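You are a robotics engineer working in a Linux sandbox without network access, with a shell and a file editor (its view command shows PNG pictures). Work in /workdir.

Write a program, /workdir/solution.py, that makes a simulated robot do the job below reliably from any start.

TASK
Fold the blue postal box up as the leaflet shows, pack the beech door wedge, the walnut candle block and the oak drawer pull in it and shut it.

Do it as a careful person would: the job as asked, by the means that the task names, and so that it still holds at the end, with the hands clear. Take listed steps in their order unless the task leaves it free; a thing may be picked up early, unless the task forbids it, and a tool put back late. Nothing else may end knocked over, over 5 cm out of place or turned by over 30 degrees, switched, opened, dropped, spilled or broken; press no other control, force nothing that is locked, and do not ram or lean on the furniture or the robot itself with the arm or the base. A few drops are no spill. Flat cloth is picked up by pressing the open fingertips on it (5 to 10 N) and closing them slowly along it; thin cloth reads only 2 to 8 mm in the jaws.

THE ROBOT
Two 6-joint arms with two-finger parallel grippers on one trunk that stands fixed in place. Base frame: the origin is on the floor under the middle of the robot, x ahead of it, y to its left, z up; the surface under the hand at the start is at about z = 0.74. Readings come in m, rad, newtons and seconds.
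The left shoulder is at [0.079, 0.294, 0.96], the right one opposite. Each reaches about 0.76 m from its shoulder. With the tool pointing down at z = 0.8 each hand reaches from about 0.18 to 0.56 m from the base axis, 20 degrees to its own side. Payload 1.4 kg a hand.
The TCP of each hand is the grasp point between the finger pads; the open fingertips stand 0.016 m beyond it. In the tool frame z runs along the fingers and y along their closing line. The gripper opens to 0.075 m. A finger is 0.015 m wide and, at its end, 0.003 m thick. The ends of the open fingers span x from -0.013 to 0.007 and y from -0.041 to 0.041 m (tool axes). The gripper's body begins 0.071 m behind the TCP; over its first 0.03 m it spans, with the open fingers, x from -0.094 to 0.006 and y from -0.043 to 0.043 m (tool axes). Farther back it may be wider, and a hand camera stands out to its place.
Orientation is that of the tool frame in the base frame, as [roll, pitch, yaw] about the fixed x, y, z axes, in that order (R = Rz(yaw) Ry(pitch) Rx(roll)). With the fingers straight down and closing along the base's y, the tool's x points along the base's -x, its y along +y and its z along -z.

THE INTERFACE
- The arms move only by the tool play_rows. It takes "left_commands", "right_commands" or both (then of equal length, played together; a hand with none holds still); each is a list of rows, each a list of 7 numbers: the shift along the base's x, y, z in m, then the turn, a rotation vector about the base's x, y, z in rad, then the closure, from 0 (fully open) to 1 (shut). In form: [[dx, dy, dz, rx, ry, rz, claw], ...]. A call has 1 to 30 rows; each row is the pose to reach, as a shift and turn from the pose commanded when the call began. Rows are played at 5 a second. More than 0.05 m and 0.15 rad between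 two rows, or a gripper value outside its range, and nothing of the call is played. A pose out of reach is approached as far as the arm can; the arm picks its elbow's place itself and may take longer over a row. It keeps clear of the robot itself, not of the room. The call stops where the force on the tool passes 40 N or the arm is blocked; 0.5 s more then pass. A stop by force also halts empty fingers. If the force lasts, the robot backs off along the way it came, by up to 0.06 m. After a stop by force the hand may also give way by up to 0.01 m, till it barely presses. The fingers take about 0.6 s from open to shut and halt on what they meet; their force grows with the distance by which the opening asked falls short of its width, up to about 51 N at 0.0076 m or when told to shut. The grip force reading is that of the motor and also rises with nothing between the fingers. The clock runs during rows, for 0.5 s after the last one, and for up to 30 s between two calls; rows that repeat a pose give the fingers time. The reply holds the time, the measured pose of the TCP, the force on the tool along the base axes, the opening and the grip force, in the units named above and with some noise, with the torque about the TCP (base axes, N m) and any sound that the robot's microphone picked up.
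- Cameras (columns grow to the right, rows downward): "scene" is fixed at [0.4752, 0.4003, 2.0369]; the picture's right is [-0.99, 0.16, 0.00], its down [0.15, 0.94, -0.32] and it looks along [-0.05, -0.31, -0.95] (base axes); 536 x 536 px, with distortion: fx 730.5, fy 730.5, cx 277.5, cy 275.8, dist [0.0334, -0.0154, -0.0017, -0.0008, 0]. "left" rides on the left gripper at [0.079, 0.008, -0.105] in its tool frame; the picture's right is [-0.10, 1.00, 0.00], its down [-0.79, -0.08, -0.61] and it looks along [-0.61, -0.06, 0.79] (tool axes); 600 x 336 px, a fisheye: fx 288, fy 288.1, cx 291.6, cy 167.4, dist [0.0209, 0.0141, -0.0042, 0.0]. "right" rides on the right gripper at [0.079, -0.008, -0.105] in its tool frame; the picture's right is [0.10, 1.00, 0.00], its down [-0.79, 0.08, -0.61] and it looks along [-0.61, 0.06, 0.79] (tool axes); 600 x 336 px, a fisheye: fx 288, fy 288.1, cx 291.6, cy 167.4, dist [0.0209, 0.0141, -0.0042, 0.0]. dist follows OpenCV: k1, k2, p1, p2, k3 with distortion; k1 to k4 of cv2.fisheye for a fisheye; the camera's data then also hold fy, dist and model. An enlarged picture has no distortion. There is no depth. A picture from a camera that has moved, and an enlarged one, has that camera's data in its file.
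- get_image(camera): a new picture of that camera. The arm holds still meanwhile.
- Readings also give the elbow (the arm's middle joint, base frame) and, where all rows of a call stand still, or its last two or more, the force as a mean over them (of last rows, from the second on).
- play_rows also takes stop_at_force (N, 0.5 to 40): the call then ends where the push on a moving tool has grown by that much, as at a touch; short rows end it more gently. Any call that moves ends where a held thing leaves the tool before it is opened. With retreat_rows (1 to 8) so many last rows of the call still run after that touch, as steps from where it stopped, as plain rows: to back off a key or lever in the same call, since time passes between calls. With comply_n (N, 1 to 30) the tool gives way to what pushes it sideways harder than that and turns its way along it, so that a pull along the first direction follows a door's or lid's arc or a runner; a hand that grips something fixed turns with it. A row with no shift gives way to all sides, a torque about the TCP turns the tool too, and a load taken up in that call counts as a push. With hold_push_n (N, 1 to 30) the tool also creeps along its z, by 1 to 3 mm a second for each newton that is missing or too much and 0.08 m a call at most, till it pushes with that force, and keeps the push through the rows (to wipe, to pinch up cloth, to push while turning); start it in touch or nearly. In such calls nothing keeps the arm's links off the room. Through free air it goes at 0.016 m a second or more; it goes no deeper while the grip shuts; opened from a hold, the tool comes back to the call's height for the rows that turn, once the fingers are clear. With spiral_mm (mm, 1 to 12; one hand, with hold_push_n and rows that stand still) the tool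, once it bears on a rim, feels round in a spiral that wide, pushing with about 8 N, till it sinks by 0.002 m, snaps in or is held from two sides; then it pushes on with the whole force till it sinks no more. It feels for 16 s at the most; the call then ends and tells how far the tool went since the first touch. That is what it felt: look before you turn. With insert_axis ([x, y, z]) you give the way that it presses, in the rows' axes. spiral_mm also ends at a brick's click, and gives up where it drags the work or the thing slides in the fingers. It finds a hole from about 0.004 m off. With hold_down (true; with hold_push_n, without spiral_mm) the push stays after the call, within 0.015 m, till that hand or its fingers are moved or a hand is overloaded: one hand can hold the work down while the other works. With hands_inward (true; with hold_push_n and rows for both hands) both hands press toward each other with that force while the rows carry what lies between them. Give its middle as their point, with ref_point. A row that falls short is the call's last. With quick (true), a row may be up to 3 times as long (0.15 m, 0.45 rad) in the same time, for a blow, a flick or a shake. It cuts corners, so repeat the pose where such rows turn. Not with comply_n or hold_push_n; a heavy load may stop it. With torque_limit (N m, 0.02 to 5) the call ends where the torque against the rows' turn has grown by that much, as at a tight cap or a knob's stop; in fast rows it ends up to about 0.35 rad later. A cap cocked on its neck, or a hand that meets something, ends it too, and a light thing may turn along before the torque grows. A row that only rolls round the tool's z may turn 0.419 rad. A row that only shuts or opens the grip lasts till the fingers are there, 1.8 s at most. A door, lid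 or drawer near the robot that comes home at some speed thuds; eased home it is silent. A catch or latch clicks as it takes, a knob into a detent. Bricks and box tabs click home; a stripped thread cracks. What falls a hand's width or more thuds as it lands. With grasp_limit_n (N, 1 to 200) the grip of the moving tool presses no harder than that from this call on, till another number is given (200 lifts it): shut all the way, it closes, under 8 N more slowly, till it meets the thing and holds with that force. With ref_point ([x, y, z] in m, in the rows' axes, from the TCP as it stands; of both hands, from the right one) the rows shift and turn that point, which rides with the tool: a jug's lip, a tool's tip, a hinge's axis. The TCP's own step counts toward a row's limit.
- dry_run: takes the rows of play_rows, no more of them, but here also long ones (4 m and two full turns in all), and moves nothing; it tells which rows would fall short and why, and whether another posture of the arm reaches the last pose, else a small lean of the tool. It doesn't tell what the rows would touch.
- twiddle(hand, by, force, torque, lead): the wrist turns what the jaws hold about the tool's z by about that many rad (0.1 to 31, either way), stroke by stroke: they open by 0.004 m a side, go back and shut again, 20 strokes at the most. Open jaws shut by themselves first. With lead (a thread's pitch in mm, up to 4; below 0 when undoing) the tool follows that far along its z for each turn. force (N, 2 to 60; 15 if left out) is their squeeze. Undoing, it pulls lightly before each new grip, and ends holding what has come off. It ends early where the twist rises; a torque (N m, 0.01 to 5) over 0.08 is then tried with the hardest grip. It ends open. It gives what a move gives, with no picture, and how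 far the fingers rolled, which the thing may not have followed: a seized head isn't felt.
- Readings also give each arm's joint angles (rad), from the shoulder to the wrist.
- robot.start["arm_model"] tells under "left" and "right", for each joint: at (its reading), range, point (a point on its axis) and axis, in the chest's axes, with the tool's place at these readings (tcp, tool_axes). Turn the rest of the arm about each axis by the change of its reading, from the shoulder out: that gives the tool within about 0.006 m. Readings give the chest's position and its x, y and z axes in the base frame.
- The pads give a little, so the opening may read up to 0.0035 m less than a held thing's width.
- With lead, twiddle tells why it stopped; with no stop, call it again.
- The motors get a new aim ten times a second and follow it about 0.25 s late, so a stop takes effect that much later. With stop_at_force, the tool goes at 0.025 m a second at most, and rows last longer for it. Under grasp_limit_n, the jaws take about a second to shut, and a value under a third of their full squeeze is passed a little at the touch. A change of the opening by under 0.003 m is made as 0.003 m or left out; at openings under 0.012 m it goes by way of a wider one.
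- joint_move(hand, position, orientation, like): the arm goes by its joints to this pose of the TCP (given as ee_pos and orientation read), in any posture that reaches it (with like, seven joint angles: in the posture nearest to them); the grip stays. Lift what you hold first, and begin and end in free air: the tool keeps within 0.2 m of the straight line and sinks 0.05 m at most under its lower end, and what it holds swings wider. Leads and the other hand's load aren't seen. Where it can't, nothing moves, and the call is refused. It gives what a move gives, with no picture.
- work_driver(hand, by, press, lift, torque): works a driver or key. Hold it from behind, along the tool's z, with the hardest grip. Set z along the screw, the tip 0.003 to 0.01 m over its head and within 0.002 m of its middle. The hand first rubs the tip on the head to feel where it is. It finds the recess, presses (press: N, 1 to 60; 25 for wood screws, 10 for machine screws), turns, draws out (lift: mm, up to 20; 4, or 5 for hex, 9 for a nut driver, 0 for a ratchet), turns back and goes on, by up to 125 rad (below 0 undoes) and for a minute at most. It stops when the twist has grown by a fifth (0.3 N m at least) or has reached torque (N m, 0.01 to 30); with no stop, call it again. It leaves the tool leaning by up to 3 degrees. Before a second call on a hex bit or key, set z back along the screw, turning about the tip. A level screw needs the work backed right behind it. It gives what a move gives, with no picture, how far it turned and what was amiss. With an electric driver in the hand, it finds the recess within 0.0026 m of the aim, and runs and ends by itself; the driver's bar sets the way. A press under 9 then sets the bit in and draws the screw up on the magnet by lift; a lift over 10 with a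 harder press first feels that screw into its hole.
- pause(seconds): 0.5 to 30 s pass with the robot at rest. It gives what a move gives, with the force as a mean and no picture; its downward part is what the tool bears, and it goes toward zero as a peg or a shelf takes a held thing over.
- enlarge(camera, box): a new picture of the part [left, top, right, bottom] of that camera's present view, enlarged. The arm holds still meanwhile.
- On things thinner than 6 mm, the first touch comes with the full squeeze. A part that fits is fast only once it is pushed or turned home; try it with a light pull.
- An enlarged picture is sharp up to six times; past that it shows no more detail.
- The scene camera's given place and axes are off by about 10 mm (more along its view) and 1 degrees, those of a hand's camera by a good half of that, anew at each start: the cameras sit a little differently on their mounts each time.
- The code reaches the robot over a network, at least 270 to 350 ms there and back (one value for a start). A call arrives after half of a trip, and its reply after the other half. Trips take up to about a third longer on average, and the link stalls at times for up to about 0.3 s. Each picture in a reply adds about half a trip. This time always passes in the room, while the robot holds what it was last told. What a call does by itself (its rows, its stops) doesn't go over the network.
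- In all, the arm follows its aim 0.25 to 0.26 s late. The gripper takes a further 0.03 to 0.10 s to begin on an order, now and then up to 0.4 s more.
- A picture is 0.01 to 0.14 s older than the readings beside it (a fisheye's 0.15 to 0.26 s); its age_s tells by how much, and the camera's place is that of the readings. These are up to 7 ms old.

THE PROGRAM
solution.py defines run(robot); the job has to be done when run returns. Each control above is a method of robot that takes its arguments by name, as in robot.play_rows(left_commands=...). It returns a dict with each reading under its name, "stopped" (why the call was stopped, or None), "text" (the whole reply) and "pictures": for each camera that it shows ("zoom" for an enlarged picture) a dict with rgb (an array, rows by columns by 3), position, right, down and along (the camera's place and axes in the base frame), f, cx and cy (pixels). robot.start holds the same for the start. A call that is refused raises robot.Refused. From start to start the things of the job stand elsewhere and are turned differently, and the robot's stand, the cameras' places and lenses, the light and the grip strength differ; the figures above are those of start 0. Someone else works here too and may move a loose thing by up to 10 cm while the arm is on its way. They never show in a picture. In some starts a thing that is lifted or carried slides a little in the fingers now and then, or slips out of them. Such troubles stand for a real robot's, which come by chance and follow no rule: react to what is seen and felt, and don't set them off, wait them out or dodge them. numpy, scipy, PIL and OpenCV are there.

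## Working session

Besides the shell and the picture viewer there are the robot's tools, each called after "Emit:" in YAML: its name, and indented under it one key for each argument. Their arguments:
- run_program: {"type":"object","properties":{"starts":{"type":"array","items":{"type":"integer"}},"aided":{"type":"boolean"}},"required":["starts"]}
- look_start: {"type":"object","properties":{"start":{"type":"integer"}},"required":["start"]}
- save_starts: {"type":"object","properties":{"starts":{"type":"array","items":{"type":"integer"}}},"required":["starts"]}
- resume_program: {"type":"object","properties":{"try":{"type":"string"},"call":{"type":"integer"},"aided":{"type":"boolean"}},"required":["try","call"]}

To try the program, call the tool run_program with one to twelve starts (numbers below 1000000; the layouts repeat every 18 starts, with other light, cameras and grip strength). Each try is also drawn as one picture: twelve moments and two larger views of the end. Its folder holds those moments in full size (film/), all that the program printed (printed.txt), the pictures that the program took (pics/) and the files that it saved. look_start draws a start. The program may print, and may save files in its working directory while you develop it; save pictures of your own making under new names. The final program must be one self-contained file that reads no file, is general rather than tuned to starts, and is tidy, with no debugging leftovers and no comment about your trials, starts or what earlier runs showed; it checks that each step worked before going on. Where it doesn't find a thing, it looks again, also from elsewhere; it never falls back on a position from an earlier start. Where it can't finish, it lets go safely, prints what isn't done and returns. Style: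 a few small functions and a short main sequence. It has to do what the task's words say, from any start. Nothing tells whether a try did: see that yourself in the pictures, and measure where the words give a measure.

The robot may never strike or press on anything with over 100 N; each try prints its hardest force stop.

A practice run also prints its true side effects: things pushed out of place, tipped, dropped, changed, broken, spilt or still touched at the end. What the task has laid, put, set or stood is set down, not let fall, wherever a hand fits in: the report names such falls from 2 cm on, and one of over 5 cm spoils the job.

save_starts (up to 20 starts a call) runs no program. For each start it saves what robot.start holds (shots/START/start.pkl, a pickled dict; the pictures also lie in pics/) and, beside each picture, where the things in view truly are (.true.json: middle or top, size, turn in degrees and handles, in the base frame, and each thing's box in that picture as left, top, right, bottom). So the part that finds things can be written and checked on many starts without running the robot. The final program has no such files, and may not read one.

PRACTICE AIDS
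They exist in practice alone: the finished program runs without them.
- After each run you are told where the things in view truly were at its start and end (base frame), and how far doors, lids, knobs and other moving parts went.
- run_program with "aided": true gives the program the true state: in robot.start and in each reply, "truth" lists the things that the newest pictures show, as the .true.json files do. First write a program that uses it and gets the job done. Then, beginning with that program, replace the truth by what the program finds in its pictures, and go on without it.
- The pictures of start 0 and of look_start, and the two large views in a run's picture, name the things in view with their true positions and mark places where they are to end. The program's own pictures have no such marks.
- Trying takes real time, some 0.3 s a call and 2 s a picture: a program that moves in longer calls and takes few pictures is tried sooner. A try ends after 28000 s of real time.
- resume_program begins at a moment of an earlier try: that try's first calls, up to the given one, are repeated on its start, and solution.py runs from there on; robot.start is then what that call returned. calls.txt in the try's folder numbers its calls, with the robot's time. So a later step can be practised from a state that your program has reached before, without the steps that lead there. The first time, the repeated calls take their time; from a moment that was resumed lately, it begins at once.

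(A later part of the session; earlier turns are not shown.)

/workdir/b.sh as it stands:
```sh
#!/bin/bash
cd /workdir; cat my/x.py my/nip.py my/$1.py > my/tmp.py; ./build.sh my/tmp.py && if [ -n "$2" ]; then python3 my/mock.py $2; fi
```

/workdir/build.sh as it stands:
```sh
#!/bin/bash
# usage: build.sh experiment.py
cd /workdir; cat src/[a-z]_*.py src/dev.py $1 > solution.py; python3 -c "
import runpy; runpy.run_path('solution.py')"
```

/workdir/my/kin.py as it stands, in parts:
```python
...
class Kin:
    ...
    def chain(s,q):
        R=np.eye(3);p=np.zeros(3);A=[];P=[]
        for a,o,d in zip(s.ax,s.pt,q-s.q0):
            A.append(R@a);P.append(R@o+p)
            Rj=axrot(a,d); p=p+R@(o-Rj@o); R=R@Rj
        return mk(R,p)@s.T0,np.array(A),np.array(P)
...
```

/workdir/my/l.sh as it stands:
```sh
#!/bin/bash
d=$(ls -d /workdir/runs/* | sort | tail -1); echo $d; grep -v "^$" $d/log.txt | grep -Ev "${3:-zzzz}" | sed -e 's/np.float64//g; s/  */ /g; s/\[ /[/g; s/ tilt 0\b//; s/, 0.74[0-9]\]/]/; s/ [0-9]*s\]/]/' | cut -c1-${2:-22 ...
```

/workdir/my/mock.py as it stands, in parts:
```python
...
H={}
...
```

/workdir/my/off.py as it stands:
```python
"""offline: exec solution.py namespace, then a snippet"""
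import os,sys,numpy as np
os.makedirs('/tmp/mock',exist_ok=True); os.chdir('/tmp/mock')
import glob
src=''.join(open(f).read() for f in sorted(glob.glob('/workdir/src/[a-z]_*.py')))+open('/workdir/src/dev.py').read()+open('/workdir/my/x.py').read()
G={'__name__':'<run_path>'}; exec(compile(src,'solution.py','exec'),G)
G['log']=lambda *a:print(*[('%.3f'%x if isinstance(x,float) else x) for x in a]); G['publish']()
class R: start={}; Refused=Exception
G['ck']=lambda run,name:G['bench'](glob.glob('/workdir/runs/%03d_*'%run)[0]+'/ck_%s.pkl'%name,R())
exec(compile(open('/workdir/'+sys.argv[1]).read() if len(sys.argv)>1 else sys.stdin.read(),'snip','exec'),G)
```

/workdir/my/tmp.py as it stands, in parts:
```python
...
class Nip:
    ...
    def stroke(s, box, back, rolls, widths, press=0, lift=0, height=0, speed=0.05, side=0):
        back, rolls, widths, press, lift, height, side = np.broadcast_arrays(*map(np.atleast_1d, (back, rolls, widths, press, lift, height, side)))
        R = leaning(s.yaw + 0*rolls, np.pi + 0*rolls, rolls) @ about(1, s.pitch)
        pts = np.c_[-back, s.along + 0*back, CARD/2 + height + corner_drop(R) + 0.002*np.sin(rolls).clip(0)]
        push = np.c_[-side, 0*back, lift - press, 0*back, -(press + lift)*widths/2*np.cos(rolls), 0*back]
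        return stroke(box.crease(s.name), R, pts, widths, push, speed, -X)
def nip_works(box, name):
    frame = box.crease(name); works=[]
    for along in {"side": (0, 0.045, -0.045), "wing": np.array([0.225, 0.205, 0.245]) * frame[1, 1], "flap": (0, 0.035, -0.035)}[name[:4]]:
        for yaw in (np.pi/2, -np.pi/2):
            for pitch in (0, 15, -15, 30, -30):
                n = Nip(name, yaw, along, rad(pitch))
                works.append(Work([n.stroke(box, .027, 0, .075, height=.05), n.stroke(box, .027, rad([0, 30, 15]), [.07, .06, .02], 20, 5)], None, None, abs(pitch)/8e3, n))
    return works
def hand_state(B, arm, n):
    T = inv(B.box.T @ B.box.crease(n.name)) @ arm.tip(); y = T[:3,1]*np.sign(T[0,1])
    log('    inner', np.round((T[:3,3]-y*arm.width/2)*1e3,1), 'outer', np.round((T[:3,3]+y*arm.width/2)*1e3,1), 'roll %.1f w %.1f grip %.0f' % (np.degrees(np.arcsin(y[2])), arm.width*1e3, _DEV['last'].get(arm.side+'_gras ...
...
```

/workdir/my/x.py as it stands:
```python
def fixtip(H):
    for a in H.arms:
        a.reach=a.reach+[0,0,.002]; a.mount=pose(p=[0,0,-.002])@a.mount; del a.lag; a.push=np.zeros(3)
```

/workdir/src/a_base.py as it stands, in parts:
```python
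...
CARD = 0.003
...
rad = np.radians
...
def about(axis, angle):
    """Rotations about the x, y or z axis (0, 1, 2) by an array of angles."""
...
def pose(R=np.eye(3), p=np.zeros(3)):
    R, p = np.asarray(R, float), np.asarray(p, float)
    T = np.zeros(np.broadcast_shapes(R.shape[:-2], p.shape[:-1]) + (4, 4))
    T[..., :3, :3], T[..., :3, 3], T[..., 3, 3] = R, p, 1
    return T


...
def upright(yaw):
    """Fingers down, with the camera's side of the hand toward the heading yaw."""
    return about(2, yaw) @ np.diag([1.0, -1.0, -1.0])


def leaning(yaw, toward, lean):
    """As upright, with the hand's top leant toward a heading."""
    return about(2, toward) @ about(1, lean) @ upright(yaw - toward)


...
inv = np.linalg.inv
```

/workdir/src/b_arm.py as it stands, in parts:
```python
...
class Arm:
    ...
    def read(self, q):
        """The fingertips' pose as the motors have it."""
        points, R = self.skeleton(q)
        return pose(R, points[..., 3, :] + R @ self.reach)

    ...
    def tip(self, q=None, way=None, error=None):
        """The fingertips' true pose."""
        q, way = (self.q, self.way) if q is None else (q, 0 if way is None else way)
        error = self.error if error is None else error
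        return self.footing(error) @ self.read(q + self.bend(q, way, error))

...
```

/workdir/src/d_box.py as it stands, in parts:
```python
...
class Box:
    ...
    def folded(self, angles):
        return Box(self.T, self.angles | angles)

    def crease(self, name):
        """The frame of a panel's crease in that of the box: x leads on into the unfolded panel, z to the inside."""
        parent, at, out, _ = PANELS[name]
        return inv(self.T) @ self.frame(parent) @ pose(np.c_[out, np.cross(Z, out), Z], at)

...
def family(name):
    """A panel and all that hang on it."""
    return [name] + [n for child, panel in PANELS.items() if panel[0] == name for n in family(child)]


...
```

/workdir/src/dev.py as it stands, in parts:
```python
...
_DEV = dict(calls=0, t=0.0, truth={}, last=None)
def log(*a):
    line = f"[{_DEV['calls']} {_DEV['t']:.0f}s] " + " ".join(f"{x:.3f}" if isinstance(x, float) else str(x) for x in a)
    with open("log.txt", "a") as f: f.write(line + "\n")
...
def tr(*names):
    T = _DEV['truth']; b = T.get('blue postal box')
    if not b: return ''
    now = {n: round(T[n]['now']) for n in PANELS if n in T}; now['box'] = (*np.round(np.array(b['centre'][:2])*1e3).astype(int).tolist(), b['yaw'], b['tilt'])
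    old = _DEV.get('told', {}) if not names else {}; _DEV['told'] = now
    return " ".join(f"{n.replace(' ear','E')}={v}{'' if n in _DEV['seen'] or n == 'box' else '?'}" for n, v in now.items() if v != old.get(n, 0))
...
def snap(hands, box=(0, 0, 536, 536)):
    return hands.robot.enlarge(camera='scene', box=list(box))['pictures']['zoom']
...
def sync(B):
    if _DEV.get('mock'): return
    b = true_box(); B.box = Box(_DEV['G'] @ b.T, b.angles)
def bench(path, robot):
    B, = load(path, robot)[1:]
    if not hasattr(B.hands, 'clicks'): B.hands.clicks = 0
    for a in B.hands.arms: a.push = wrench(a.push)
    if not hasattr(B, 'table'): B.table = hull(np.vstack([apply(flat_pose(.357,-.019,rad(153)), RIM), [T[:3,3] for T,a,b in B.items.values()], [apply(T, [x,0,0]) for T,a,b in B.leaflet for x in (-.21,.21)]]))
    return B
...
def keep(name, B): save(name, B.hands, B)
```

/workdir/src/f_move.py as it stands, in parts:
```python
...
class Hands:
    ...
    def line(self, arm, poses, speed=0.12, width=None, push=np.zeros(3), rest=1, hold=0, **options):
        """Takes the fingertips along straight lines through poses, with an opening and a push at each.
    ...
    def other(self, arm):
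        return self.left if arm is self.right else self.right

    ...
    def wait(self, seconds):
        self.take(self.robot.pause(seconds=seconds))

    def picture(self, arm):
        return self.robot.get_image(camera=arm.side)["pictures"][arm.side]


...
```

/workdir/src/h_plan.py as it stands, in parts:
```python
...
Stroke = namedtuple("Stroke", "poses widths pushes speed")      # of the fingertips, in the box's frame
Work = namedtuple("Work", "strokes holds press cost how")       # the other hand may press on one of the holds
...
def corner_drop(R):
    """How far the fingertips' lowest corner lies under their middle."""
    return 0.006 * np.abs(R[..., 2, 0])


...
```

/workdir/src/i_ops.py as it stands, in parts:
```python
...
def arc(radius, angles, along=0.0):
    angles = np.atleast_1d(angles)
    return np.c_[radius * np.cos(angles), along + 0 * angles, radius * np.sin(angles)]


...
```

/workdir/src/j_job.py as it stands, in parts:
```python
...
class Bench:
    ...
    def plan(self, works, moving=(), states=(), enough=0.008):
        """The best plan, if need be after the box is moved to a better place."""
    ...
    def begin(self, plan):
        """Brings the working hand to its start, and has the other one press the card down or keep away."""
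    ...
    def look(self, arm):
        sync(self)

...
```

```bash
cd /workdir && cat > my/e20.py <<'E'
def main(robot):
    B=bench('/workdir/runs/041_start6/ck_over.pkl',robot); log(tr(1)); H=B.hands
    globals()['note']=lambda *a:None
    name='wing-'; arm=H.right
    n=B.plan(nip_works(B.box,name),[name],[],enough=0.002).work.how
    def do(s,**k): B.do(arm,s,**k); hand_state(B,arm,n)
    def back():
        T = inv(B.box.T @ B.box.crease(n.name)) @ arm.tip(); return -(T[0,3]-abs(T[0,1])*arm.width/2)
    a=.075-n.r-.005; r0=rad(-2.5); N=20; P=31; S=8
    H.picture(arm); sync(B); box=B.box; log('N',N,tr())
    do(n.stroke(box,a,r0,.075,height=[.02,.006,.006]))
    do(n.stroke(box,a,r0,.075,[3,8,20,P-5],[-1,-3,-4,-4]))
    def nip(s,by=.012):
        B.do(arm,s._replace(widths=s.widths-by),grasp_limit_n=N); hand_state(B,arm,n)
    for k in range(3):
        w=min(a+n.r,arm.width)
        nip(n.stroke(box,a,r0*(k==0),[w]*5,P-3,-3,side=np.linspace(2,S,5)))
        for rho,lift in ((0,2),(3,5),(8,5),(15,4),(22,4),(30,3))[2*(k>0):]:
            nip(n.stroke(box,a,rad([rho]),arm.width,P,lift,side=S))
            if arm.width<.04: break
        if arm.width<.04: break
        a=back()
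        do(n.stroke(box,a,rad([30,15,0]),[.07,.075,.075],20,0))
    for w in (.03,.022,.016,.012):
        do(n.stroke(box,a,rad(30),[w,w],P-5,0,side=3))
    H.picture(arm)
    do(n.stroke(box,a,rad([30,15]),[.04,.06],10,0))
    do(n.stroke(box,a,0,.06,height=[0,.05]))
    H.picture(arm); log(tr())
E
./b.sh e20 2 | cut -c1-150
```

```text
[247 22s] 
```

Emit:
resume_program:
  try: "041_start6"
  call: 233
  aided: true

```text
start 6: the program ran to its end; ended at 618 s after 18 calls; force stops 0; side effects: none; picture: runs/043_start6/film.png
truly, at the start (base frame, m): blue postal box middle [0.357, -0.019, 0.741], turned 153.0 degrees; beech door wedge middle [0.608, 0.043, 0.754], turned 100.0 degrees; blue postal box inside top [0.356, -0.02, 0.743], turned 153.0 degrees; walnut candle block middle [0.675, -0.045, 0.754], turned 155.0 degrees; oak drawer pull middle [0.562, 0.226, 0.754], turned 47.0 degrees; blue postal box right front ear middle [0.305, 0.128, 0.741], turned to -0.0 degrees (shut 90.0, open 0.0); blue postal box front wall middle [0.405, 0.077, 0.741], turned to -0.0 degrees (shut 90.0, open 0.0); blue postal box wall top middle [0.418, 0.103, 0.741], turned to -0.0 degrees (shut 90.0, open 0.0); blue postal box right side middle [0.256, 0.032, 0.741], turned to 0.0 degrees (shut 90.0, open 0.0); blue postal box inner wall middle [0.431, 0.128, 0.741], turned to -0.0 degrees (shut 90.0, open 0.0); blue postal box back wall middle [0.308, -0.115, 0.741], turned to -0.0 degrees (shut 90.0, open 0.0); blue postal box lid middle [0.262, -0.206, 0.741], turned to 0.0 degrees (shut 90.0, open 0.0); blue postal box left back ear middle [0.409, -0.165, 0.741], turned to 0.0 degrees (shut 90.0, open 0.0); blue postal box left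 lid wing middle [0.352, -0.254, 0.741], turned to 0.0 degrees (shut 90.0, open 0.0); blue postal box right back ear middle [0.209, -0.064, 0.741], turned to 0.0 degrees (shut 90.0, open 0.0); blue postal box right lid wing middle [0.17, -0.163, 0.741], turned to 0.0 degrees (shut 90.0, open 0.0)
truly, at the end (base frame, m): blue postal box middle [0.346, 0.005, 0.742], turned 158.0 degrees; beech door wedge middle [0.608, 0.043, 0.754], turned 100.0 degrees; blue postal box inside top [0.346, 0.003, 0.743], turned 158.0 degrees; walnut candle block middle [0.675, -0.045, 0.754], turned 155.0 degrees; oak drawer pull middle [0.562, 0.226, 0.754], turned 47.0 degrees; blue postal box left lid wing middle [0.361, -0.23, 0.744], turned to 7.0 degrees (shut 90.0, open 0.0); blue postal box lid middle [0.268, -0.19, 0.741], turned to 0.0 degrees (shut 90.0, open 0.0); blue postal box lid flap middle [0.232, -0.28, 0.742], turned to 0.3 degrees (shut 90.0, open 0.0); blue postal box left back ear middle [0.372, -0.088, 0.768], turned to 93.6 degrees (shut 90.0, open 0.0); blue postal box back wall middle [0.306, -0.095, 0.742], turned to -0.1 degrees (shut 90.0, open 0.0); blue postal box right lid wing middle [0.173, -0.155, 0.742], turned to 0.3 degrees (shut 90.0, open 0.0); blue postal box right back ear middle [0.262, -0.049, 0.768], turned to 84.6 degrees (shut 90.0, open 0.0); box leaflet middle [0.547, -0.325, 0.873], turned -130.0 degrees; blue postal box left side middle [0.427, -0.028, 0.767], turned to 88.8 degrees (shut 90.0, open 0.0); blue postal box right side middle [0.265, 0.037, 0.767], turned to 88.8 degrees (shut 90.0, open 0.0); blue postal box inner wall middle [0.374, 0.074, 0.768], turned to 97.8 degrees (shut 90.0, open 0.0)
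truly, parts that move: blue postal box right front ear turns from 90 (shut) to 0 (open) degrees: -0 at the start, -0 to 89.6 on the way, 89.6 at the end; blue postal box front wall turns from 90 (shut) to 0 (open) degrees: -0 at the start, -0 to 89.5 on the way, 89.5 at the end; blue postal box wall top turns from 90 (shut) to 0 (open) degrees: -0 at the start, -0 to 81.3 on the way, 81.3 at the end; blue postal box right side turns from 90 (shut) to 0 (open) degrees: 0 at the start, 0 to 88.8 on the way, 88.8 at the end; blue postal box inner wall turns from 90 (shut) to 0 (open) degrees: -0 at the start, -0 to 97.8 on the way, 97.8 at the end; blue postal box back wall turns from 90 (shut) to 0 (open) degrees: -0 at the start, -0.1 to -0 on the way, -0.1 at the end; blue postal box lid turns from 90 (shut) to 0 (open) degrees: 0 at the start, 0 to 0.1 on the way, 0 at the end; blue postal box left back ear turns from 90 (shut) to 0 (open) degrees: 0 at the start, 0 to 93.6 on the way, 93.6 at the end
```

```bash
cd /workdir && my/l.sh 44 200 "route|aim off|bend|angle"
```

```text
/workdir/runs/043_start6
[233] front=90? rim=81? inner=98 side+=89 backE+=85 frontE+=90? side-=89 backE-=94 frontE-=90? box=(346, 4, 158.0, 0)
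[233] plan ['wing-'] 0.009 right 0.0s p[-92. 245. 56.] cam 90 lean 30 to -90
[234] N 20 
[235] inner [-28.9 -245.2 10.9] outer [45.9 -245. 7.3] roll -2.7 w 74.9 grip 0 [-5.6 -2.1 2.1] 
[236] inner [-27.7 -238.2 -1. ] outer [46.8 -239.8 -3. ] roll -1.5 w 74.5 grip 0 [-8.7 0.5 32.6] 
[237] inner [-26.9 -237.7 -1.3] outer [43. -239.2 -2.7] roll -1.1 w 69.9 grip 16 [10.4 -2.9 26.1] wing-=1 box=(347, 4, 158.0, 0)
[238] inner [-28. -237.5 -1.1] outer [41.9 -239.2 -1.2] roll -0.1 w 69.9 grip 18 [8.2 -4.7 24.1] wing-=3
[239] inner [-27.1 -238.1 -0.7] outer [41.5 -239.9 3.8] roll 3.7 w 68.8 grip 16 [9.8 -2.3 21.8] wing-=10
[240] inner [-25. -237.5 -0.4] outer [39.6 -239.4 9.6] roll 8.7 w 65.4 grip 13 [8. -4.1 20.8] wing-=18
[241] inner [-21.5 -237.7 -0.4] outer [28.5 -240.2 14.1] roll 16.2 w 52.1 grip 0 [7.2 -4.3 22.2] wing-=7
[242] inner [-22.4 -238.2 -0.1] outer [14.8 -240.4 15.2] roll 22.4 w 40.3 grip 0 [9.1 -3.8 21.2] 
[243] inner [-22.9 -238.5 -0.6] outer [0.1 -240.4 12.7] roll 29.9 w 26.6 grip 0 [8.8 -3.3 21.7] 
[244] inner [-22. -238.6 -0. ] outer [1.6 -239.9 14.4] roll 31.3 w 27.7 grip 0 [5.9 -3.1 27.9] 
[245] inner [-21.7 -238.6 -0. ] outer [-4.5 -239.2 10.4] roll 31.3 w 20.1 grip 0 [4.1 -4.8 27.8] box=(348, 4, 158.0, 0)
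[246] inner [-21.4 -238.5 -0.1] outer [-8.1 -238.9 8. ] roll 31.3 w 15.6 grip 0 [5.4 -3. 28.4] 
[247] inner [-21.4 -238.8 -0.2] outer [-12.9 -239.1 4.9] roll 31.0 w 9.9 grip 0 [6.2 -4.1 27.5] 
[249] inner [-20.2 -239.7 2.8] outer [37.1 -239.6 20.5] roll 17.2 w 60.0 grip 0 [-3.1 -2.3 11.7] box=(346, 5, 158.0, 0)
[250] inner [-28. -244.3 53.8] outer [32. -244.3 53.7] roll -0.1 w 60.0 grip 0 [-1.7 1.3 -4.4] 
[251] 
```

```bash
cd /workdir && cat >> my/nip.py <<'E'
def nip_up(B, name, until, dwell, enough=0.002, plan=None):
    H=B.hands
    globals()['note']=lambda *a:None
    if plan is None:
        plan=B.plan(nip_works(B.box,name),[name],[],enough=enough); B.begin(plan)
    arm,n=plan.arm,plan.work.how
    def do(s,**k): B.do(arm,s,**k); hand_state(B,arm,n)
    def back():
        T = inv(B.box.T @ B.box.crease(n.name)) @ arm.tip(); return -(T[0,3]-abs(T[0,1])*arm.width/2)
    for k in range(7):
        H.picture(arm); sync(B); box=B.box; rest=box.angles[name]; log('CYCLE',k,tr())
        if rest>until: break
        flat=rest<rad(4); r0=rad(-2.5); N=20 if flat else 17; P=31 if flat else 27; S=8 if flat else 6
        a=min(.075-n.r*np.cos(rest)-.006, n.r+.004)
        do(n.stroke(box,a,r0,.075,height=[.012,.006,.006]))
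        do(n.stroke(box,a,r0,.075,[3,8,20,P-5],[-1,-3,-4,-4]))
        def nip(s,by=.012):
            B.do(arm,s._replace(widths=s.widths-by),grasp_limit_n=N); hand_state(B,arm,n)
        top=rad(30)
        if rest<rad(45):
            w=a+n.r*np.cos(rest)
            nip(n.stroke(box,a,r0,[w]*4,P-3,-3*flat,side=np.linspace(2,S,4)))
            for rho in ((0,4,9,14) if flat else (10,20,30)):
                nip(n.stroke(box,a,rad([rho]),arm.width,P,2+3*(rho>0),side=S,speed=.03))
                if arm.width<w-.02: break
            a=back(); top=rad(rho)
            going = not flat and arm.width<w-.02
        else:
            going=True; top=np.arctan2(.013,a); 
            do(n.stroke(box,a,[top/2,top],[.07,.06],P,0,side=2))
        if going:
            if rest<rad(45): top=rad(30)
            end=.014
            for w in np.linspace(arm.width,end,4)[1:]:
                do(n.stroke(box,a,top,[w,w],P-3,0,side=3),grasp_limit_n=N)
            H.wait(dwell); a=back(); log(tr())
        do(n.stroke(box,a,[top,top,top/2,0],[arm.width+.005,min(.075,arm.width+.03),.075,.075],[P-5,15,10,2],0))
        do(n.stroke(box,a,0,.075,height=[.004,.012]))
    do(n.stroke(box,a,0,.075,height=[.055]))
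E
cat > my/e20.py <<'E'
def main(robot):
    B=bench('/workdir/runs/041_start6/ck_over.pkl',robot); log(tr(1)); H=B.hands
    plan=B.plan(nip_works(B.box,'wing-'),['wing-'],[],enough=0.002)
    nip_up(B,'wing-',rad(92),5,plan=plan); keep('wing-',B)
E
./b.sh e20 2 | cut -c1-150
```

```text
[283 80s] CHECKPOINT wing- call 283
```

Emit:
resume_program:
  try: "041_start6"
  call: 233
  aided: true

```text
start 6: the program ran to its end; ended at 714 s after 58 calls; force stops 0; side effects: none; picture: runs/044_start6/film.png
truly, at the start (base frame, m): blue postal box middle [0.357, -0.019, 0.741], turned 153.0 degrees; beech door wedge middle [0.608, 0.043, 0.754], turned 100.0 degrees; blue postal box inside top [0.356, -0.02, 0.743], turned 153.0 degrees; walnut candle block middle [0.675, -0.045, 0.754], turned 155.0 degrees; oak drawer pull middle [0.562, 0.226, 0.754], turned 47.0 degrees; blue postal box right front ear middle [0.305, 0.128, 0.741], turned to -0.0 degrees (shut 90.0, open 0.0); blue postal box front wall middle [0.405, 0.077, 0.741], turned to -0.0 degrees (shut 90.0, open 0.0); blue postal box wall top middle [0.418, 0.103, 0.741], turned to -0.0 degrees (shut 90.0, open 0.0); blue postal box right side middle [0.256, 0.032, 0.741], turned to 0.0 degrees (shut 90.0, open 0.0); blue postal box inner wall middle [0.431, 0.128, 0.741], turned to -0.0 degrees (shut 90.0, open 0.0); blue postal box back wall middle [0.308, -0.115, 0.741], turned to -0.0 degrees (shut 90.0, open 0.0); blue postal box lid middle [0.262, -0.206, 0.741], turned to 0.0 degrees (shut 90.0, open 0.0); blue postal box left back ear middle [0.409, -0.165, 0.741], turned to 0.0 degrees (shut 90.0, open 0.0); blue postal box left lid wing middle [0.352, -0.254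, 0.741], turned to 0.0 degrees (shut 90.0, open 0.0); blue postal box right back ear middle [0.209, -0.064, 0.741], turned to 0.0 degrees (shut 90.0, open 0.0); blue postal box right lid wing middle [0.17, -0.163, 0.741], turned to 0.0 degrees (shut 90.0, open 0.0)
truly, at the end (base frame, m): blue postal box middle [0.34, 0.014, 0.742], turned 157.0 degrees; beech door wedge middle [0.608, 0.043, 0.754], turned 100.0 degrees; blue postal box inside top [0.339, 0.013, 0.743], turned 157.0 degrees; walnut candle block middle [0.675, -0.045, 0.754], turned 155.0 degrees; oak drawer pull middle [0.562, 0.226, 0.754], turned 47.0 degrees; blue postal box left lid wing middle [0.327, -0.212, 0.761], turned to 102.7 degrees (shut 90.0, open 0.0); blue postal box lid middle [0.257, -0.178, 0.741], turned to 0.1 degrees (shut 90.0, open 0.0); blue postal box lid flap middle [0.218, -0.267, 0.742], turned to 0.8 degrees (shut 90.0, open 0.0); blue postal box back wall middle [0.297, -0.084, 0.742], turned to -0.1 degrees (shut 90.0, open 0.0); blue postal box left back ear middle [0.363, -0.079, 0.768], turned to 93.5 degrees (shut 90.0, open 0.0); blue postal box right lid wing middle [0.162, -0.141, 0.742], turned to 0.6 degrees (shut 90.0, open 0.0); blue postal box right back ear middle [0.254, -0.037, 0.768], turned to 84.6 degrees (shut 90.0, open 0.0); blue postal box left side middle [0.42, -0.02, 0.767], turned to 88.8 degrees (shut 90.0, open 0.0); box leaflet middle [0.547, -0.325, 0.873], turned -130.0 degrees; blue postal box right side middle [0.26, 0.049, 0.767], turned to 88.8 degrees (shut 90.0, open 0.0); blue postal box inner wall middle [0.369, 0.083, 0.768], turned to 97.9 degrees (shut 90.0, open 0.0)
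truly, parts that move: blue postal box right front ear turns from 90 (shut) to 0 (open) degrees: -0 at the start, -0 to 89.6 on the way, 89.6 at the end; blue postal box front wall turns from 90 (shut) to 0 (open) degrees: -0 at the start, -0 to 89.5 on the way, 89.5 at the end; blue postal box wall top turns from 90 (shut) to 0 (open) degrees: -0 at the start, -0 to 81.3 on the way, 81.3 at the end; blue postal box right side turns from 90 (shut) to 0 (open) degrees: 0 at the start, 0 to 88.8 on the way, 88.8 at the end; blue postal box inner wall turns from 90 (shut) to 0 (open) degrees: -0 at the start, -0 to 97.9 on the way, 97.9 at the end; blue postal box back wall turns from 90 (shut) to 0 (open) degrees: -0 at the start, -0.1 to -0 on the way, -0.1 at the end; blue postal box lid turns from 90 (shut) to 0 (open) degrees: 0 at the start, 0 to 0.1 on the way, 0.1 at the end; blue postal box left back ear turns from 90 (shut) to 0 (open) degrees: 0 at the start, 0 to 93.6 on the way, 93.5 at the end
```

```bash
cd /workdir && my/l.sh 84 200 "route|aim off|bend|angle" | sed -E 's/ -?2[0-9][0-9]\.[0-9]* / /g'
```

```text
/workdir/runs/044_start6
[233] front=90? rim=81? inner=98 side+=89 backE+=85 frontE+=90? side-=89 backE-=94 frontE-=90? box=(346, 4, 158.0, 0)
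[233] plan ['wing-'] 0.009 right 0.0s p[-92. 56.] cam 90 lean 30 to -90
[234] CYCLE 0 
[235] inner [-27.4 9.9] outer [47.4 6.3] roll -2.8 w 74.9 grip 0 [-4.9 -1.7 2. ] 
[236] inner [-25.2 -0.9] outer [49.3 -2.8] roll -1.5 w 74.5 grip 0 [-5.4 1.9 31.2] 
[237] inner [-25.7 -1.1] outer [42.3 -2.7] roll -1.3 w 68.0 grip 17 [10.3 -3.2 25.9] wing-=1 box=(347, 4, 158.0, 0)
[238] inner [-25.9 -1. ] outer [42.1 -0.6] roll 0.3 w 68.0 grip 17 [9.5 -3.9 24.6] wing-=4
[239] inner [-25. -0.5] outer [40.9 5.2] roll 5.0 w 66.1 grip 15 [8. -3.7 21.5] wing-=12
[240] inner [-22.3 0.1] outer [39.3 11.3] roll 10.3 w 62.7 grip 14 [10. -3.2 21.5] wing-=20
[241] inner [-16.5 0.2] outer [36.3 15.8] roll 16.5 w 55.1 grip 12 [9.1 -4.6 20.7] wing-=27
[242] inner [-11. 5. ] outer [63.9 6.4] roll 1.1 w 74.9 grip 0 [-4.7 -1. 5.2] wing-=8
[243] inner [-12.9 16.8] outer [62. 17.4] roll 0.4 w 74.9 grip 0 [1.3 2.8 -3.5] box=(346, 4, 158.0, 0)
[244] CYCLE 1 
[245] inner [-23.4 9.8] outer [51.4 6.9] roll -2.3 w 74.9 grip 0 [-2.3 -2.9 2.3] 
[246] inner [-22.6 -0.6] outer [52.3 -2.3] roll -1.3 w 74.9 grip 0 [-3.8 -2.1 27.1] 
[247] inner [-22. -0.1] outer [42.2 -1.5] roll -1.3 w 64.2 grip 14 [6.9 -2. 20.3] box=(347, 4, 158.0, 0)
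[248] inner [-15.8 0.7] outer [37.5 13. ] roll 13.0 w 54.7 grip 8 [5.1 -4.5 16.5] wing-=28
[249] inner [-11.9 0.8] outer [29.4 18.1] roll 22.7 w 44.8 grip 9 [7.7 -4.3 16.3] wing-=36 box=(345, 7, 158.0, 0)
[250] inner [-8.9 -0.4] outer [24.8 20.1] roll 31.2 w 39.5 grip 15 [6.3 -2.2 26.2] wing-=42 box=(345, 8, 158.0, 0)
[251] inner [-9.1 -0.1] outer [24.5 20.6] roll 31.6 w 39.5 grip 14 [7.7 -4.1 29.1] wing-=43
[252] inner [-9.5 -0.3] outer [23.5 20.6] roll 32.4 w 39.1 grip 14 [8.3 -4.3 28.8] wing-=44
[253] box=(344, 8, 158.0, 0)
[254] inner [-6.1 4.8] outer [67.6 6. ] roll 1.0 w 73.7 grip 0 [-3.2 -0.6 5.8] wing-=21
[255] inner [-7.4 15.7] outer [66.3 15.9] roll 0.2 w 73.7 grip 0 [0.9 1.2 -3.5] box=(344, 7, 157.0, 0)
[256] CYCLE 2 
[257] inner [-28.8 10.4] outer [44.8 7.2] roll -2.5 w 73.7 grip 0 [0.9 -1.9 3. ] 
[258] inner [-29.1 -0.4] outer [44.6 -2.3] roll -1.5 w 73.7 grip 0 [-0.1 0.2 27.8] 
[259] inner [-27.9 0. ] outer [39.7 -1.4] roll -1.2 w 67.6 grip 12 [7.6 -3. 19.3] wing-=22 box=(345, 7, 158.0, 0)
[260] inner [-21.6 0.9] outer [33.8 12.7] roll 11.9 w 56.6 grip 8 [5.9 -2.7 16.6] wing-=44
[261] inner [-17.5 0.9] outer [25.6 18.7] roll 22.4 w 46.7 grip 7 [8.8 -2.7 15. ] wing-=56 box=(343, 9, 157.0, 0)
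[262] inner [-10.3 0.2] outer [21.7 19.9] roll 31.6 w 37.6 grip 8 [6.3 -2.7 25. ] wing+=1 wing-=59 box=(342, 12, 157.0, 0)
[263] inner [-9.9 0.4] outer [21.2 20.1] roll 32.3 w 36.9 grip 12 [7.7 -6.6 26.4] 
[264] inner [-10.2 0.2] outer [20.6 20.4] roll 33.3 w 36.9 grip 12 [9. -7.7 27.8] wing-=60
[265] 
[266] inner [-7.2 4.6] outer [67.7 5.6] roll 0.8 w 74.9 grip 0 [-4.8 -2.4 4.4] wing-=33
[267] inner [-8.2 16.3] outer [66.7 16.6] roll 0.3 w 74.9 grip 0 [0.4 1.3 -3.2] box=(341, 12, 157.0, 0)
[268] CYCLE 3 
[269] inner [-34.5 10. ] outer [40.3 6.4] roll -2.8 w 74.9 grip 0 [0.8 -1. 3.4] 
[270] inner [-34.5 -0.5] outer [40.4 -2.2] roll -1.4 w 74.9 grip 0 [0.4 -1.2 29. ] 
[271] inner [-32.9 0.1] outer [26.7 -2.1] roll -2.1 w 59.7 grip 6 [6.3 -1.2 19.2] wing-=50 box=(342, 12, 157.0, 0)
[272] inner [-33.8 0.5] outer [14.5 8.5] roll 9.3 w 49.0 grip 0 [7.7 -0.2 16.6] wing-=77 box=(343, 12, 157.0, 0)
[273] inner [-33.7 0.8] outer [0.5 12.3] roll 18.6 w 36.1 grip 0 [6.7 -1.5 16. ] wing-=101
[274] inner [-33.6 0.3] outer [-8.2 14.8] roll 29.6 w 29.3 grip 0 [3.9 -1.5 25.7] wing-=118
[275] inner [-32.6 0.7] outer [-12.9 12.1] roll 30.1 w 22.8 grip 0 [6.1 -1.9 25.4] wing-=133
[276] inner [-31.3 0.5] outer [-19.1 7.7] roll 30.7 w 14.1 grip 5 [6. -2.9 24.7] wing-=154
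[277] box=(342, 12, 157.0, 0)
[278] inner [-28.2 4.3] outer [45.5 5.1] roll 0.6 w 73.7 grip 0 [-4.2 -1.6 4.3] wing-=91
[279] inner [-29.7 15.9] outer [44. 15.8] roll -0.1 w 73.7 grip 0 [-0.2 0.7 -3.5] 
[280] CYCLE 4 
[281] inner [-46.4 10.3] outer [27.2 6.9] roll -2.7 w 73.7 grip 0 [0.1 -1.2 3.1] 
[282] inner [-45.9 -0.5] outer [27.8 -2.5] roll -1.5 w 73.7 grip 0 [-2.7 -1.4 29.9] 
[283] inner [-48.3 0.3] outer [9.3 15.8] roll 15.0 w 59.7 grip 0 [4.5 0.2 21.2] box=(343, 12, 157.0, 0)
[284] inner [-47.9 0.4] outer [-4.6 12. ] roll 15.0 w 44.8 grip 0 [4. -3.9 18.7] wing-=107
[285] inner [-46.7 0.6] outer [-17.9 8.7] roll 15.6 w 30.0 grip 0 [6.6 -2.1 19.9] wing-=152
[286] inner [-45.9 0.6] outer [-32.8 4.3] roll 15.7 w 13.7 grip 0 [4.6 -4.3 19. ] wing-=172
[287] 
[288] inner [-47.5 4.5] outer [27.4 4. ] roll -0.4 w 74.9 grip 0 [-5.7 -1.4 4.5] flap=1 wing-=103 box=(340, 14, 157.0, 0)
[289] inner [-45.1 15.4] outer [29.8 15.3] roll -0.1 w 74.9 grip 0 [0.7 1.5 -3.1] 
[290] CYCLE 5 
[291] inner [-46.5 58.5] outer [28.4 58.2] roll -0.2 w 74.9 grip 0 [0.9 -1.3 -3.6] 
[291] CHECKPOINT wing- call 291
```

```bash
cd /workdir
python3 - <<'E'
s=open('my/nip.py').read()
s=s[:s.index('def nip_up')]+'''def chain(*ss):
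    return Stroke(*(np.concatenate([s[k] for s in ss]) for k in range(3)), ss[0].speed)
def nip_up(B, name, until, dwell, enough=0.002, plan=None):
    H=B.hands
    globals()['note']=lambda *a:None
    if plan is None:
        plan=B.plan(nip_works(B.box,name),[name],[],enough=enough); B.begin(plan)
    arm,n=plan.arm,plan.work.how
    def do(s,**k): B.do(arm,s,**k); hand_state(B,arm,n)
    def back():
        T = inv(B.box.T @ B.box.crease(n.name)) @ arm.tip(); return -(T[0,3]-abs(T[0,1])*arm.width/2)
    def under(s,by=.012): return s._replace(widths=s.widths-by)
    for k in range(7):
        H.picture(arm); sync(B); box=B.box; rest=box.angles[name]; log('CYCLE',k,tr())
        if rest>until: break
        flat=rest<rad(4); r0=rad(-2.5); N=20 if flat else 15; P=31; S=8 if flat else 6
        a=min(.075-n.r*np.cos(rest)-.005, n.r+.004); w=min(a+n.r*np.cos(rest),.075)
        land=chain(n.stroke(box,a,r0,.075,height=[.012,.005]), n.stroke(box,a,r0,.075,[3,12,P-5],[-1,-3,-4]))
        do(chain(land,under(n.stroke(box,a,r0,[w]*4,P-3,-3*flat,side=np.linspace(2,S,4)))),grasp_limit_n=N)
        top=np.arctan2(.013,a); going=True
        if arm.width>w-.008 and rest<rad(45):
            rolls=rad([0,4,9,14] if flat else [0,10,20,30]); top=rolls[-1]
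            s=(n.r*np.sin(rest)+a*np.sin(rolls))/n.r; ws=a*np.cos(rolls)+n.r*np.sqrt(1-np.minimum(s,.8)**2)
            do(under(n.stroke(box,a,rolls,ws,P,[2,5,4,4],side=S,speed=.03)))
            a=back()
            T = inv(B.box.T @ B.box.crease(n.name)) @ arm.tip()
            going = not flat and arm.width<ws[-1]-.009 and a>.02
        if going:
            ws=np.linspace(arm.width,.014,5)[1:]
            do(n.stroke(box,a,np.interp(ws,[a,a+.02],[top,top*(.5 if top<.5 else 1)]),ws,P-5,0,side=3,speed=.02))
            H.wait(dwell); a=back(); log(tr())
        do(chain(n.stroke(box,a,[top,top,top/2,0],[arm.width+.005,min(.075,arm.width+.03),.075,.075],[P-5,15,10,2],0),n.stroke(box,a,0,.075,height=[.004,.02])))
    do(n.stroke(box,a,0,.075,height=[.055]))
'''
open('my/nip.py','w').write(s)
E
cat > my/e20.py <<'E'
def main(robot):
    B=bench('/workdir/runs/044_start6/ck_wing-.pkl',robot); log(tr(1)); H=B.hands
    nip_up(B,'flap',rad(100),8,0.005); keep('flap',B)
    nip_up(B,'wing+',rad(88),5,0.005); keep('wing+',B); log(tr(1))
E
./b.sh e20 200 | grep -E "search|plan|slid|Error|Failed" | cut -c1-150
```

```text
[291 714s] search -0.003 430 0.005 1.1s
[291 714s] plan ['floor'] 0.020 left 0.0s p[-86.  -0.  76.] cam -90 lean 0 to -180
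[297 16s] slid to [0.38 0.06] 168.488
[297 16s] plan ['flap'] 0.007 right 1.3s p[  0. 296.  53.] cam 0 lean 0 to 120
[334 107s] plan ['wing+'] 0.016 right 0.0s p[ 92. 225.  54.] cam 90 lean 15 to -90
```

Emit:
resume_program:
  try: "044_start6"
  call: 291
  aided: true

```text
start 6: the program ran to its end; ended at 869 s after 50 calls; force stops 1, the hardest at 40 N; side effects: none; picture: runs/045_start6/film.png
truly, at the start (base frame, m): blue postal box middle [0.357, -0.019, 0.741], turned 153.0 degrees; beech door wedge middle [0.608, 0.043, 0.754], turned 100.0 degrees; blue postal box inside top [0.356, -0.02, 0.743], turned 153.0 degrees; walnut candle block middle [0.675, -0.045, 0.754], turned 155.0 degrees; oak drawer pull middle [0.562, 0.226, 0.754], turned 47.0 degrees; blue postal box right front ear middle [0.305, 0.128, 0.741], turned to -0.0 degrees (shut 90.0, open 0.0); blue postal box front wall middle [0.405, 0.077, 0.741], turned to -0.0 degrees (shut 90.0, open 0.0); blue postal box wall top middle [0.418, 0.103, 0.741], turned to -0.0 degrees (shut 90.0, open 0.0); blue postal box right side middle [0.256, 0.032, 0.741], turned to 0.0 degrees (shut 90.0, open 0.0); blue postal box inner wall middle [0.431, 0.128, 0.741], turned to -0.0 degrees (shut 90.0, open 0.0); blue postal box back wall middle [0.308, -0.115, 0.741], turned to -0.0 degrees (shut 90.0, open 0.0); blue postal box lid middle [0.262, -0.206, 0.741], turned to 0.0 degrees (shut 90.0, open 0.0); blue postal box left back ear middle [0.409, -0.165, 0.741], turned to 0.0 degrees (shut 90.0, open 0.0); blue postal box left lid wing middle [0.352, -0.254, 0.741], turned to 0.0 degrees (shut 90.0, open 0.0); blue postal box right back ear middle [0.209,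 -0.064, 0.741], turned to 0.0 degrees (shut 90.0, open 0.0); blue postal box right lid wing middle [0.17, -0.163, 0.741], turned to 0.0 degrees (shut 90.0, open 0.0)
truly, at the end (base frame, m): blue postal box middle [0.383, 0.059, 0.742], turned 168.0 degrees; beech door wedge middle [0.608, 0.043, 0.754], turned 100.0 degrees; blue postal box inside top [0.383, 0.057, 0.743], turned 168.0 degrees; walnut candle block middle [0.675, -0.045, 0.754], turned 155.0 degrees; oak drawer pull middle [0.562, 0.226, 0.754], turned 47.0 degrees; blue postal box right lid wing middle [0.263, -0.133, 0.761], turned to 101.9 degrees (shut 90.0, open 0.0); blue postal box lid middle [0.34, -0.146, 0.741], turned to 0.1 degrees (shut 90.0, open 0.0); blue postal box lid flap middle [0.325, -0.216, 0.762], turned to 102.6 degrees (shut 90.0, open 0.0); blue postal box right back ear middle [0.309, -0.008, 0.768], turned to 84.6 degrees (shut 90.0, open 0.0); blue postal box back wall middle [0.361, -0.046, 0.742], turned to -0.1 degrees (shut 90.0, open 0.0); blue postal box left lid wing middle [0.415, -0.165, 0.761], turned to 102.5 degrees (shut 90.0, open 0.0); blue postal box left back ear middle [0.425, -0.028, 0.768], turned to 93.4 degrees (shut 90.0, open 0.0); blue postal box right side middle [0.298, 0.077, 0.767], turned to 88.8 degrees (shut 90.0, open 0.0); blue postal box left side middle [0.468, 0.041, 0.767], turned to 89.1 degrees (shut 90.0, open 0.0); blue postal box right front ear middle [0.343, 0.147, 0.768], turned to 89.6 degrees (shut 90.0, open 0.0); blue postal box inner wall middle [0.399, 0.132, 0.768], turned to 98.0 degrees (shut 90.0, open 0.0)
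truly, parts that move: blue postal box right front ear turns from 90 (shut) to 0 (open) degrees: -0 at the start, -0 to 89.6 on the way, 89.6 at the end; blue postal box front wall turns from 90 (shut) to 0 (open) degrees: -0 at the start, -0 to 89.5 on the way, 89.5 at the end; blue postal box wall top turns from 90 (shut) to 0 (open) degrees: -0 at the start, -0 to 81.3 on the way, 81.2 at the end; blue postal box right side turns from 90 (shut) to 0 (open) degrees: 0 at the start, 0 to 88.8 on the way, 88.8 at the end; blue postal box inner wall turns from 90 (shut) to 0 (open) degrees: -0 at the start, -0 to 98 on the way, 98 at the end; blue postal box back wall turns from 90 (shut) to 0 (open) degrees: -0 at the start, -0.2 to -0 on the way, -0.1 at the end; blue postal box lid turns from 90 (shut) to 0 (open) degrees: 0 at the start, 0 to 0.1 on the way, 0.1 at the end; blue postal box left back ear turns from 90 (shut) to 0 (open) degrees: 0 at the start, 0 to 93.6 on the way, 93.4 at the end
```

```bash
cd /workdir && my/l.sh 84 200 "route|aim off|bend|angle" | sed -E 's/ -?2[0-9][0-9]\.[0-9]* / /g; s/grip ([0-9]*) \[[^]]*\]/g\1/'
```

```text
/workdir/runs/045_start6
[291] front=90? rim=81? inner=98 flap=1 side+=89 wing+=1 backE+=85 frontE+=90? side-=89 wing-=103 backE-=94 frontE-=90? box=(340, 14, 157.0, 0)
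[291] search -0.003 430 0.005 1.2s
[291] plan ['floor'] 0.020 left 0.0s p[-86. -0. 76.] cam -90 lean 0 to -180
[297] slid to [0.38 0.06] 168.488
[297] plan ['flap'] 0.005 right 23.7s p[0. 53.] cam 0 lean 0 to 120
[299] CYCLE 0 box=(387, 61, 168.0, 0)
[300] inner [-22.1 -7.7 -2.9] outer [45.4 -7.5 -4.6] roll -1.5 w 67.6 g17 box=(387, 60, 168.0, 0)
[301] inner [-22.4 -7.1 -1.3] outer [38.8 -7.1 15.5] roll 15.3 w 63.5 g12 flap=29
[302] inner [-22.1 -1. 20.9] outer [52.8 -0.9 20.9] roll -0.0 w 74.9 g0 flap=9
[303] CYCLE 1 
[304] inner [-22.7 -7.7 -2.5] outer [44.5 -7.7 -4.1] roll -1.4 w 67.3 g15 flap=10 box=(387, 59, 168.0, 0)
[305] inner [-17.6 -7.5 -1.2] outer [25.6 -7.3 25.8] roll 32.0 w 50.9 g7 flap=60 backE-=93 box=(387, 60, 168.0, 0)
[306] inner [-17.5 -0.1 20.8] outer [57.4 -0.2 20.8] roll 0.0 w 74.9 g0 flap=28 box=(387, 59, 168.0, 0)
[307] CYCLE 2 
[308] inner [-28.2 -2.5 -2.3] outer [39.1 -2.7 -4.3] roll -1.6 w 67.3 g10 flap=29
[309] inner [-31.1 -1.6 -2. ] outer [4.7 -1.8 18. ] roll 29.2 w 41.0 g0 flap=100
[310] inner [-30. -1.4 -1.9] outer [-17.8 -1.5 5.1] roll 30.1 w 14.1 g14 flap=154
[311] wing+=0
[312] inner [-29.6 0.8 20.7] outer [45.3 1.1 20.7] roll -0.0 w 74.9 g0 flap=92
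[313] CYCLE 3 
[314] inner [-41.2 -2.8 -2.5] outer [2.5 -2.8 -3.4] roll -1.1 w 43.7 g14 flap=96
[315] inner [-42.8 -2.4 -1.7] outer [-29.7 -2.4 2.3] roll 16.8 w 13.7 g0 flap=171
[316] 
[317] inner [-43.2 0.4 21.4] outer [31.3 0.3 21.5] roll 0.0 w 74.5 g0 flap=103
[318] CYCLE 4 
[319] inner [-42.9 -0.1 55.5] outer [31.6 0. 55.5] roll -0.1 w 74.5 g0 
[319] CHECKPOINT flap call 319
[319] plan ['wing+'] 0.014 right 0.0s p[92. 55.] cam 90 lean 15 to -90
[321] CYCLE 0 
[322] inner [-23.9 -1.5] outer [44.4 -3.7] roll -1.9 w 68.4 g16 box=(385, 58, 168.0, 0)
[323] inner [-18.6 -0.3] outer [37.7 15.6] roll 15.7 w 58.5 g12 wing+=28 box=(386, 58, 168.0, 0)
[324] inner [-18.1 22.1] outer [56.8 22.3] roll 0.2 w 74.9 g0 wing+=10
[325] CYCLE 1 
[326] inner [-22.2 -1.7] outer [44.7 -3.6] roll -1.7 w 66.9 g10 box=(384, 59, 168.0, 0)
[327] inner [-19.7 -0.5] outer [24.8 26.5] roll 31.2 w 52.1 g8 wing+=61
[328] inner [-19.5 22. ] outer [55.4 22.1] roll 0.1 w 74.9 g0 wing+=28
[329] CYCLE 2 
[330] TEXT ['stopped in row 7 (right hand): the force on the tool passed its limit at 40 N (the readings are from after the stop); the commanded pose is now the measured one']
[330] STOPPED stopped in row 7 (right hand): the force on the tool passed its limit at 40 N (the readings are from after the stop); the commanded pose is now the measured one
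[330] inner [-26. 1.7] outer [41.2 -0.5] roll -1.9 w 67.3 g0 wing-=102 box=(383, 59, 168.0, 0)
[331] inner [-27.1 -1. ] outer [7.9 19.1] roll 30.0 w 40.3 g0 wing+=94
[332] inner [-24.8 -0.8] outer [-12.4 6.5] roll 30.5 w 14.4 g0 wing+=141
[333] 
[334] inner [-24.5 20.1] outer [50.4 20.2] roll 0.1 w 74.9 g0 wing+=83
[335] CYCLE 3 
[336] inner [-43. -1.4] outer [3.7 -3.4] roll -2.5 w 46.7 g0 
[337] inner [-44.4 -1. ] outer [-29. 3.5] roll 16.3 w 16.0 g0 wing+=170
[338] wing+=172
[339] inner [-44.1 20.4] outer [30.8 20.4] roll 0.0 w 74.9 g0 wing+=102
[340] CYCLE 4 
[341] inner [-43.2 54.8] outer [31.7 55. ] roll 0.1 w 74.9 g0 
[341] CHECKPOINT wing+ call 341
[341] front=90? rim=81? inner=98 flap=103 side+=89 wing+=102 backE+=85 frontE+=90 side-=89 wing-=102 backE-=93 frontE-=90? box=(383, 59, 168.0, 0)
```

```bash
cd /workdir && cat > my/lid.py <<'E'
def wing_pinch(box, name, angles, width, yaw, pitch, height=0, speed=0.07):
    """The jaws hold a wing while the lid rises about the back wall's crease."""
    angles = np.atleast_1d(angles); side = 1 if name[-1] == '+' else -1
    lean = box.angles[name] - np.pi/2
    pts = box.crease('back')[:3, 3] + np.c_[side*(0.082 - 0.02*lean) + 0*angles, 0.133*np.cos(angles) - 0.017*np.sin(angles), 0.133*np.sin(angles) + 0.017*np.cos(angles) + height]
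    R = about(0, pitch + 0.3*angles) @ about(1, -side*lean*0.7) @ upright(yaw)
    return Stroke(pose(R, pts), width + 0*angles, np.zeros((len(angles), 6)), speed)
def raise_works(box, until):
    holds = [[u, -0.078, 0.055] for u in (0, .03, -.03, .055, -.055)]
    works = []
    for name in ('wing+', 'wing-'):
        for yaw in (np.pi/2, -np.pi/2):
            for pitch in rad([0, 15, -15, 30]):
                how = name, yaw, pitch
                works.append(Work([wing_pinch(box, name, 0, .025, yaw, pitch, .05), wing_pinch(box, name, np.linspace(0, until, 4), .004, yaw, pitch)], holds, np.array([0, 5, -15.]), abs(pitch)/200 + .003*(yaw < 0), how))
    return works
def raise_lid(B, until):
    globals()['note']=note0
    plan = B.plan(raise_works(B.box, until), family('back'), [B.box.folded({'back': a}) for a in (until/2, until)], enough=0.003)
    arm, (name, yaw, pitch) = plan.arm, plan.work.how; other = B.hands.other(arm)
    B.begin(plan); B.look(arm); box = B.box
    B.hands.line(other, [other.tip(other.goal)]*2, push=box.T[:3,:3] @ [0, 5, -15.])
    B.do(arm, wing_pinch(box, name, [0, 0], .025, yaw, pitch, np.array([.03, 0])))
    B.do(arm, wing_pinch(box, name, [0]*4, 0, yaw, pitch), grasp_limit_n=12)
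    for part in np.array_split(np.linspace(0, until, 9)[1:], 4):
        B.do(arm, wing_pinch(box, name, part, 0, yaw, pitch))
    B.hands.wait(4)
    B.do(arm, wing_pinch(box, name, np.linspace(until, until*.55, 3), 0, yaw, pitch))
    B.do(arm, wing_pinch(box, name, [until*.55]*3, .02, yaw, pitch), grasp_limit_n=200)
    B.do(arm, wing_pinch(box, name, until*.55, .02, yaw, pitch, .09))
    B.hands.picture(arm); B.look(arm); B.end(plan)
def shutting(box, angles, R, along=0., off=0, push=0):
    """angles: back wall up to 90, then the lid."""
    angles = np.atleast_1d(angles); back = np.minimum(angles, np.pi/2)
    r = np.interp(angles, rad([60, 95]), [0.153, 0.135]); sink = np.interp(angles, rad([60, 95]), [0.018, 0])
    p = arc(0.051, back) + arc(r, angles) + arc(CARD/2 + .002, angles - np.pi/2) - np.outer(sink, Z) + [0, along, 0] + off
    return stroke(box.crease('back'), R, p + corner_drop(R)*Z, 0, arc(push + 0*angles, angles + np.pi/2), 0.07)
def shut_works(box):
    holds = [[u, -0.08, 0.055] for u in (0, .03, -.03, .055, -.055)]
    works = []
    for yaw in rad(np.arange(0, 360, 30)):
        for lean in (0, 15, 30):
            for toward in (0, 90, -90) if lean else (0,):
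                R = leaning(yaw, rad(toward), rad(lean)); a = box.angles['back'] + box.angles['lid']
                works.append(Work([shutting(box, a, R, off=[.02, 0, .05]), shutting(box, np.linspace(a, np.pi, 6), R)], holds, np.array([0, 2, -10.]), lean/8e3, R))
    return works
def shut_lid(B):
    globals()['note']=note0
    states = [B.box.folded({'back': a, 'lid': b}) for a, b in rad([[60, 0], [90, 0], [90, 30], [90, 60]])]
    plan = B.plan(shut_works(B.box), family('back'), states, enough=0.003)
    arm, R = plan.arm, plan.work.how
    B.begin(plan); B.look(arm); box = B.box; a = box.angles['back'] + box.angles['lid']
    B.do(arm, shutting(box, a, R, off=[.012, 0, 0]))
    for g in rad([60, 75, 90, 105, 120, 130, 140, 150, 160, 170, 180]):
        B.do(arm, shutting(box, g, R, push=2))
    B.do(arm, shutting(box, [np.pi]*2, R, push=8)); snap(B.hands); log(tr(1))
    B.hands.wait(10)
    for h in (.005, .015, .04, .09):
        B.do(arm, shutting(box, np.pi, R, off=[0, 0, h]))
    B.end(plan); B.hands.picture(arm); snap(B.hands); log(tr(1))
note0=note
E
sed -i 's#my/nip.py#my/nip.py my/lid.py#' b.sh; sed -i "s#+open('/workdir/my/x.py').read()#+''.join(open('/workdir/my/'+n+'.py').read() for n in ('x','nip','lid'))#" my/off.py
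cat > my/e21.py <<'E'
def main(robot):
    B=bench('/workdir/runs/045_start6/ck_wing+.pkl',robot); log(tr(1)); H=B.hands
    raise_lid(B,rad(72)); keep('back',B); log(tr(1))
    if _DEV.get('mock'): B.box.angles['back']=rad(40)
    shut_lid(B); keep('shut',B)
E
./b.sh e21 200 | grep -E "search|plan|slid|Error|Failed|line" | cut -c1-150
```

```text
  File "solution.py", line 1252, in run
  File "solution.py", line 1411, in main
  File "solution.py", line 1404, in shut_lid
  File "solution.py", line 1188, in do
    reply = self.hands.line(arm, self.box.T @ s.poses, s.speed, s.widths, wrench(s.pushes, self.box.T[:3, :3]), **options)
  File "solution.py", line 542, in line
    raise Failed("a hand can't reach")
<run_path>.Failed: a hand can't reach
[341 868s] plan ['back'] 0.013 right 0.5s p[-78. 215.  68.] cam 90 lean 17 to 59 HOLD p[  0. -78.  56.] cam 72 lean 12 to -78
[356 28s] plan ['back'] 0.015 right 0.2s p[ -0. 260. 163.] cam 29 lean 15 to 90 HOLD p[ 30. -80.  56.] cam 21 lean 45 to -78
  File "solution.py", line 1252, in run
  File "solution.py", line 1411, in main
  File "solution.py", line 1404, in shut_lid
  File "solution.py", line 1188, in do
    reply = self.hands.line(arm, self.box.T @ s.poses, s.speed, s.widths, wrench(s.pushes, self.box.T[:3, :3]), **options)
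  File "solution.py", line 542, in line
    raise Failed("a hand can't reach")
<run_path>.Failed: a hand can't reach
```

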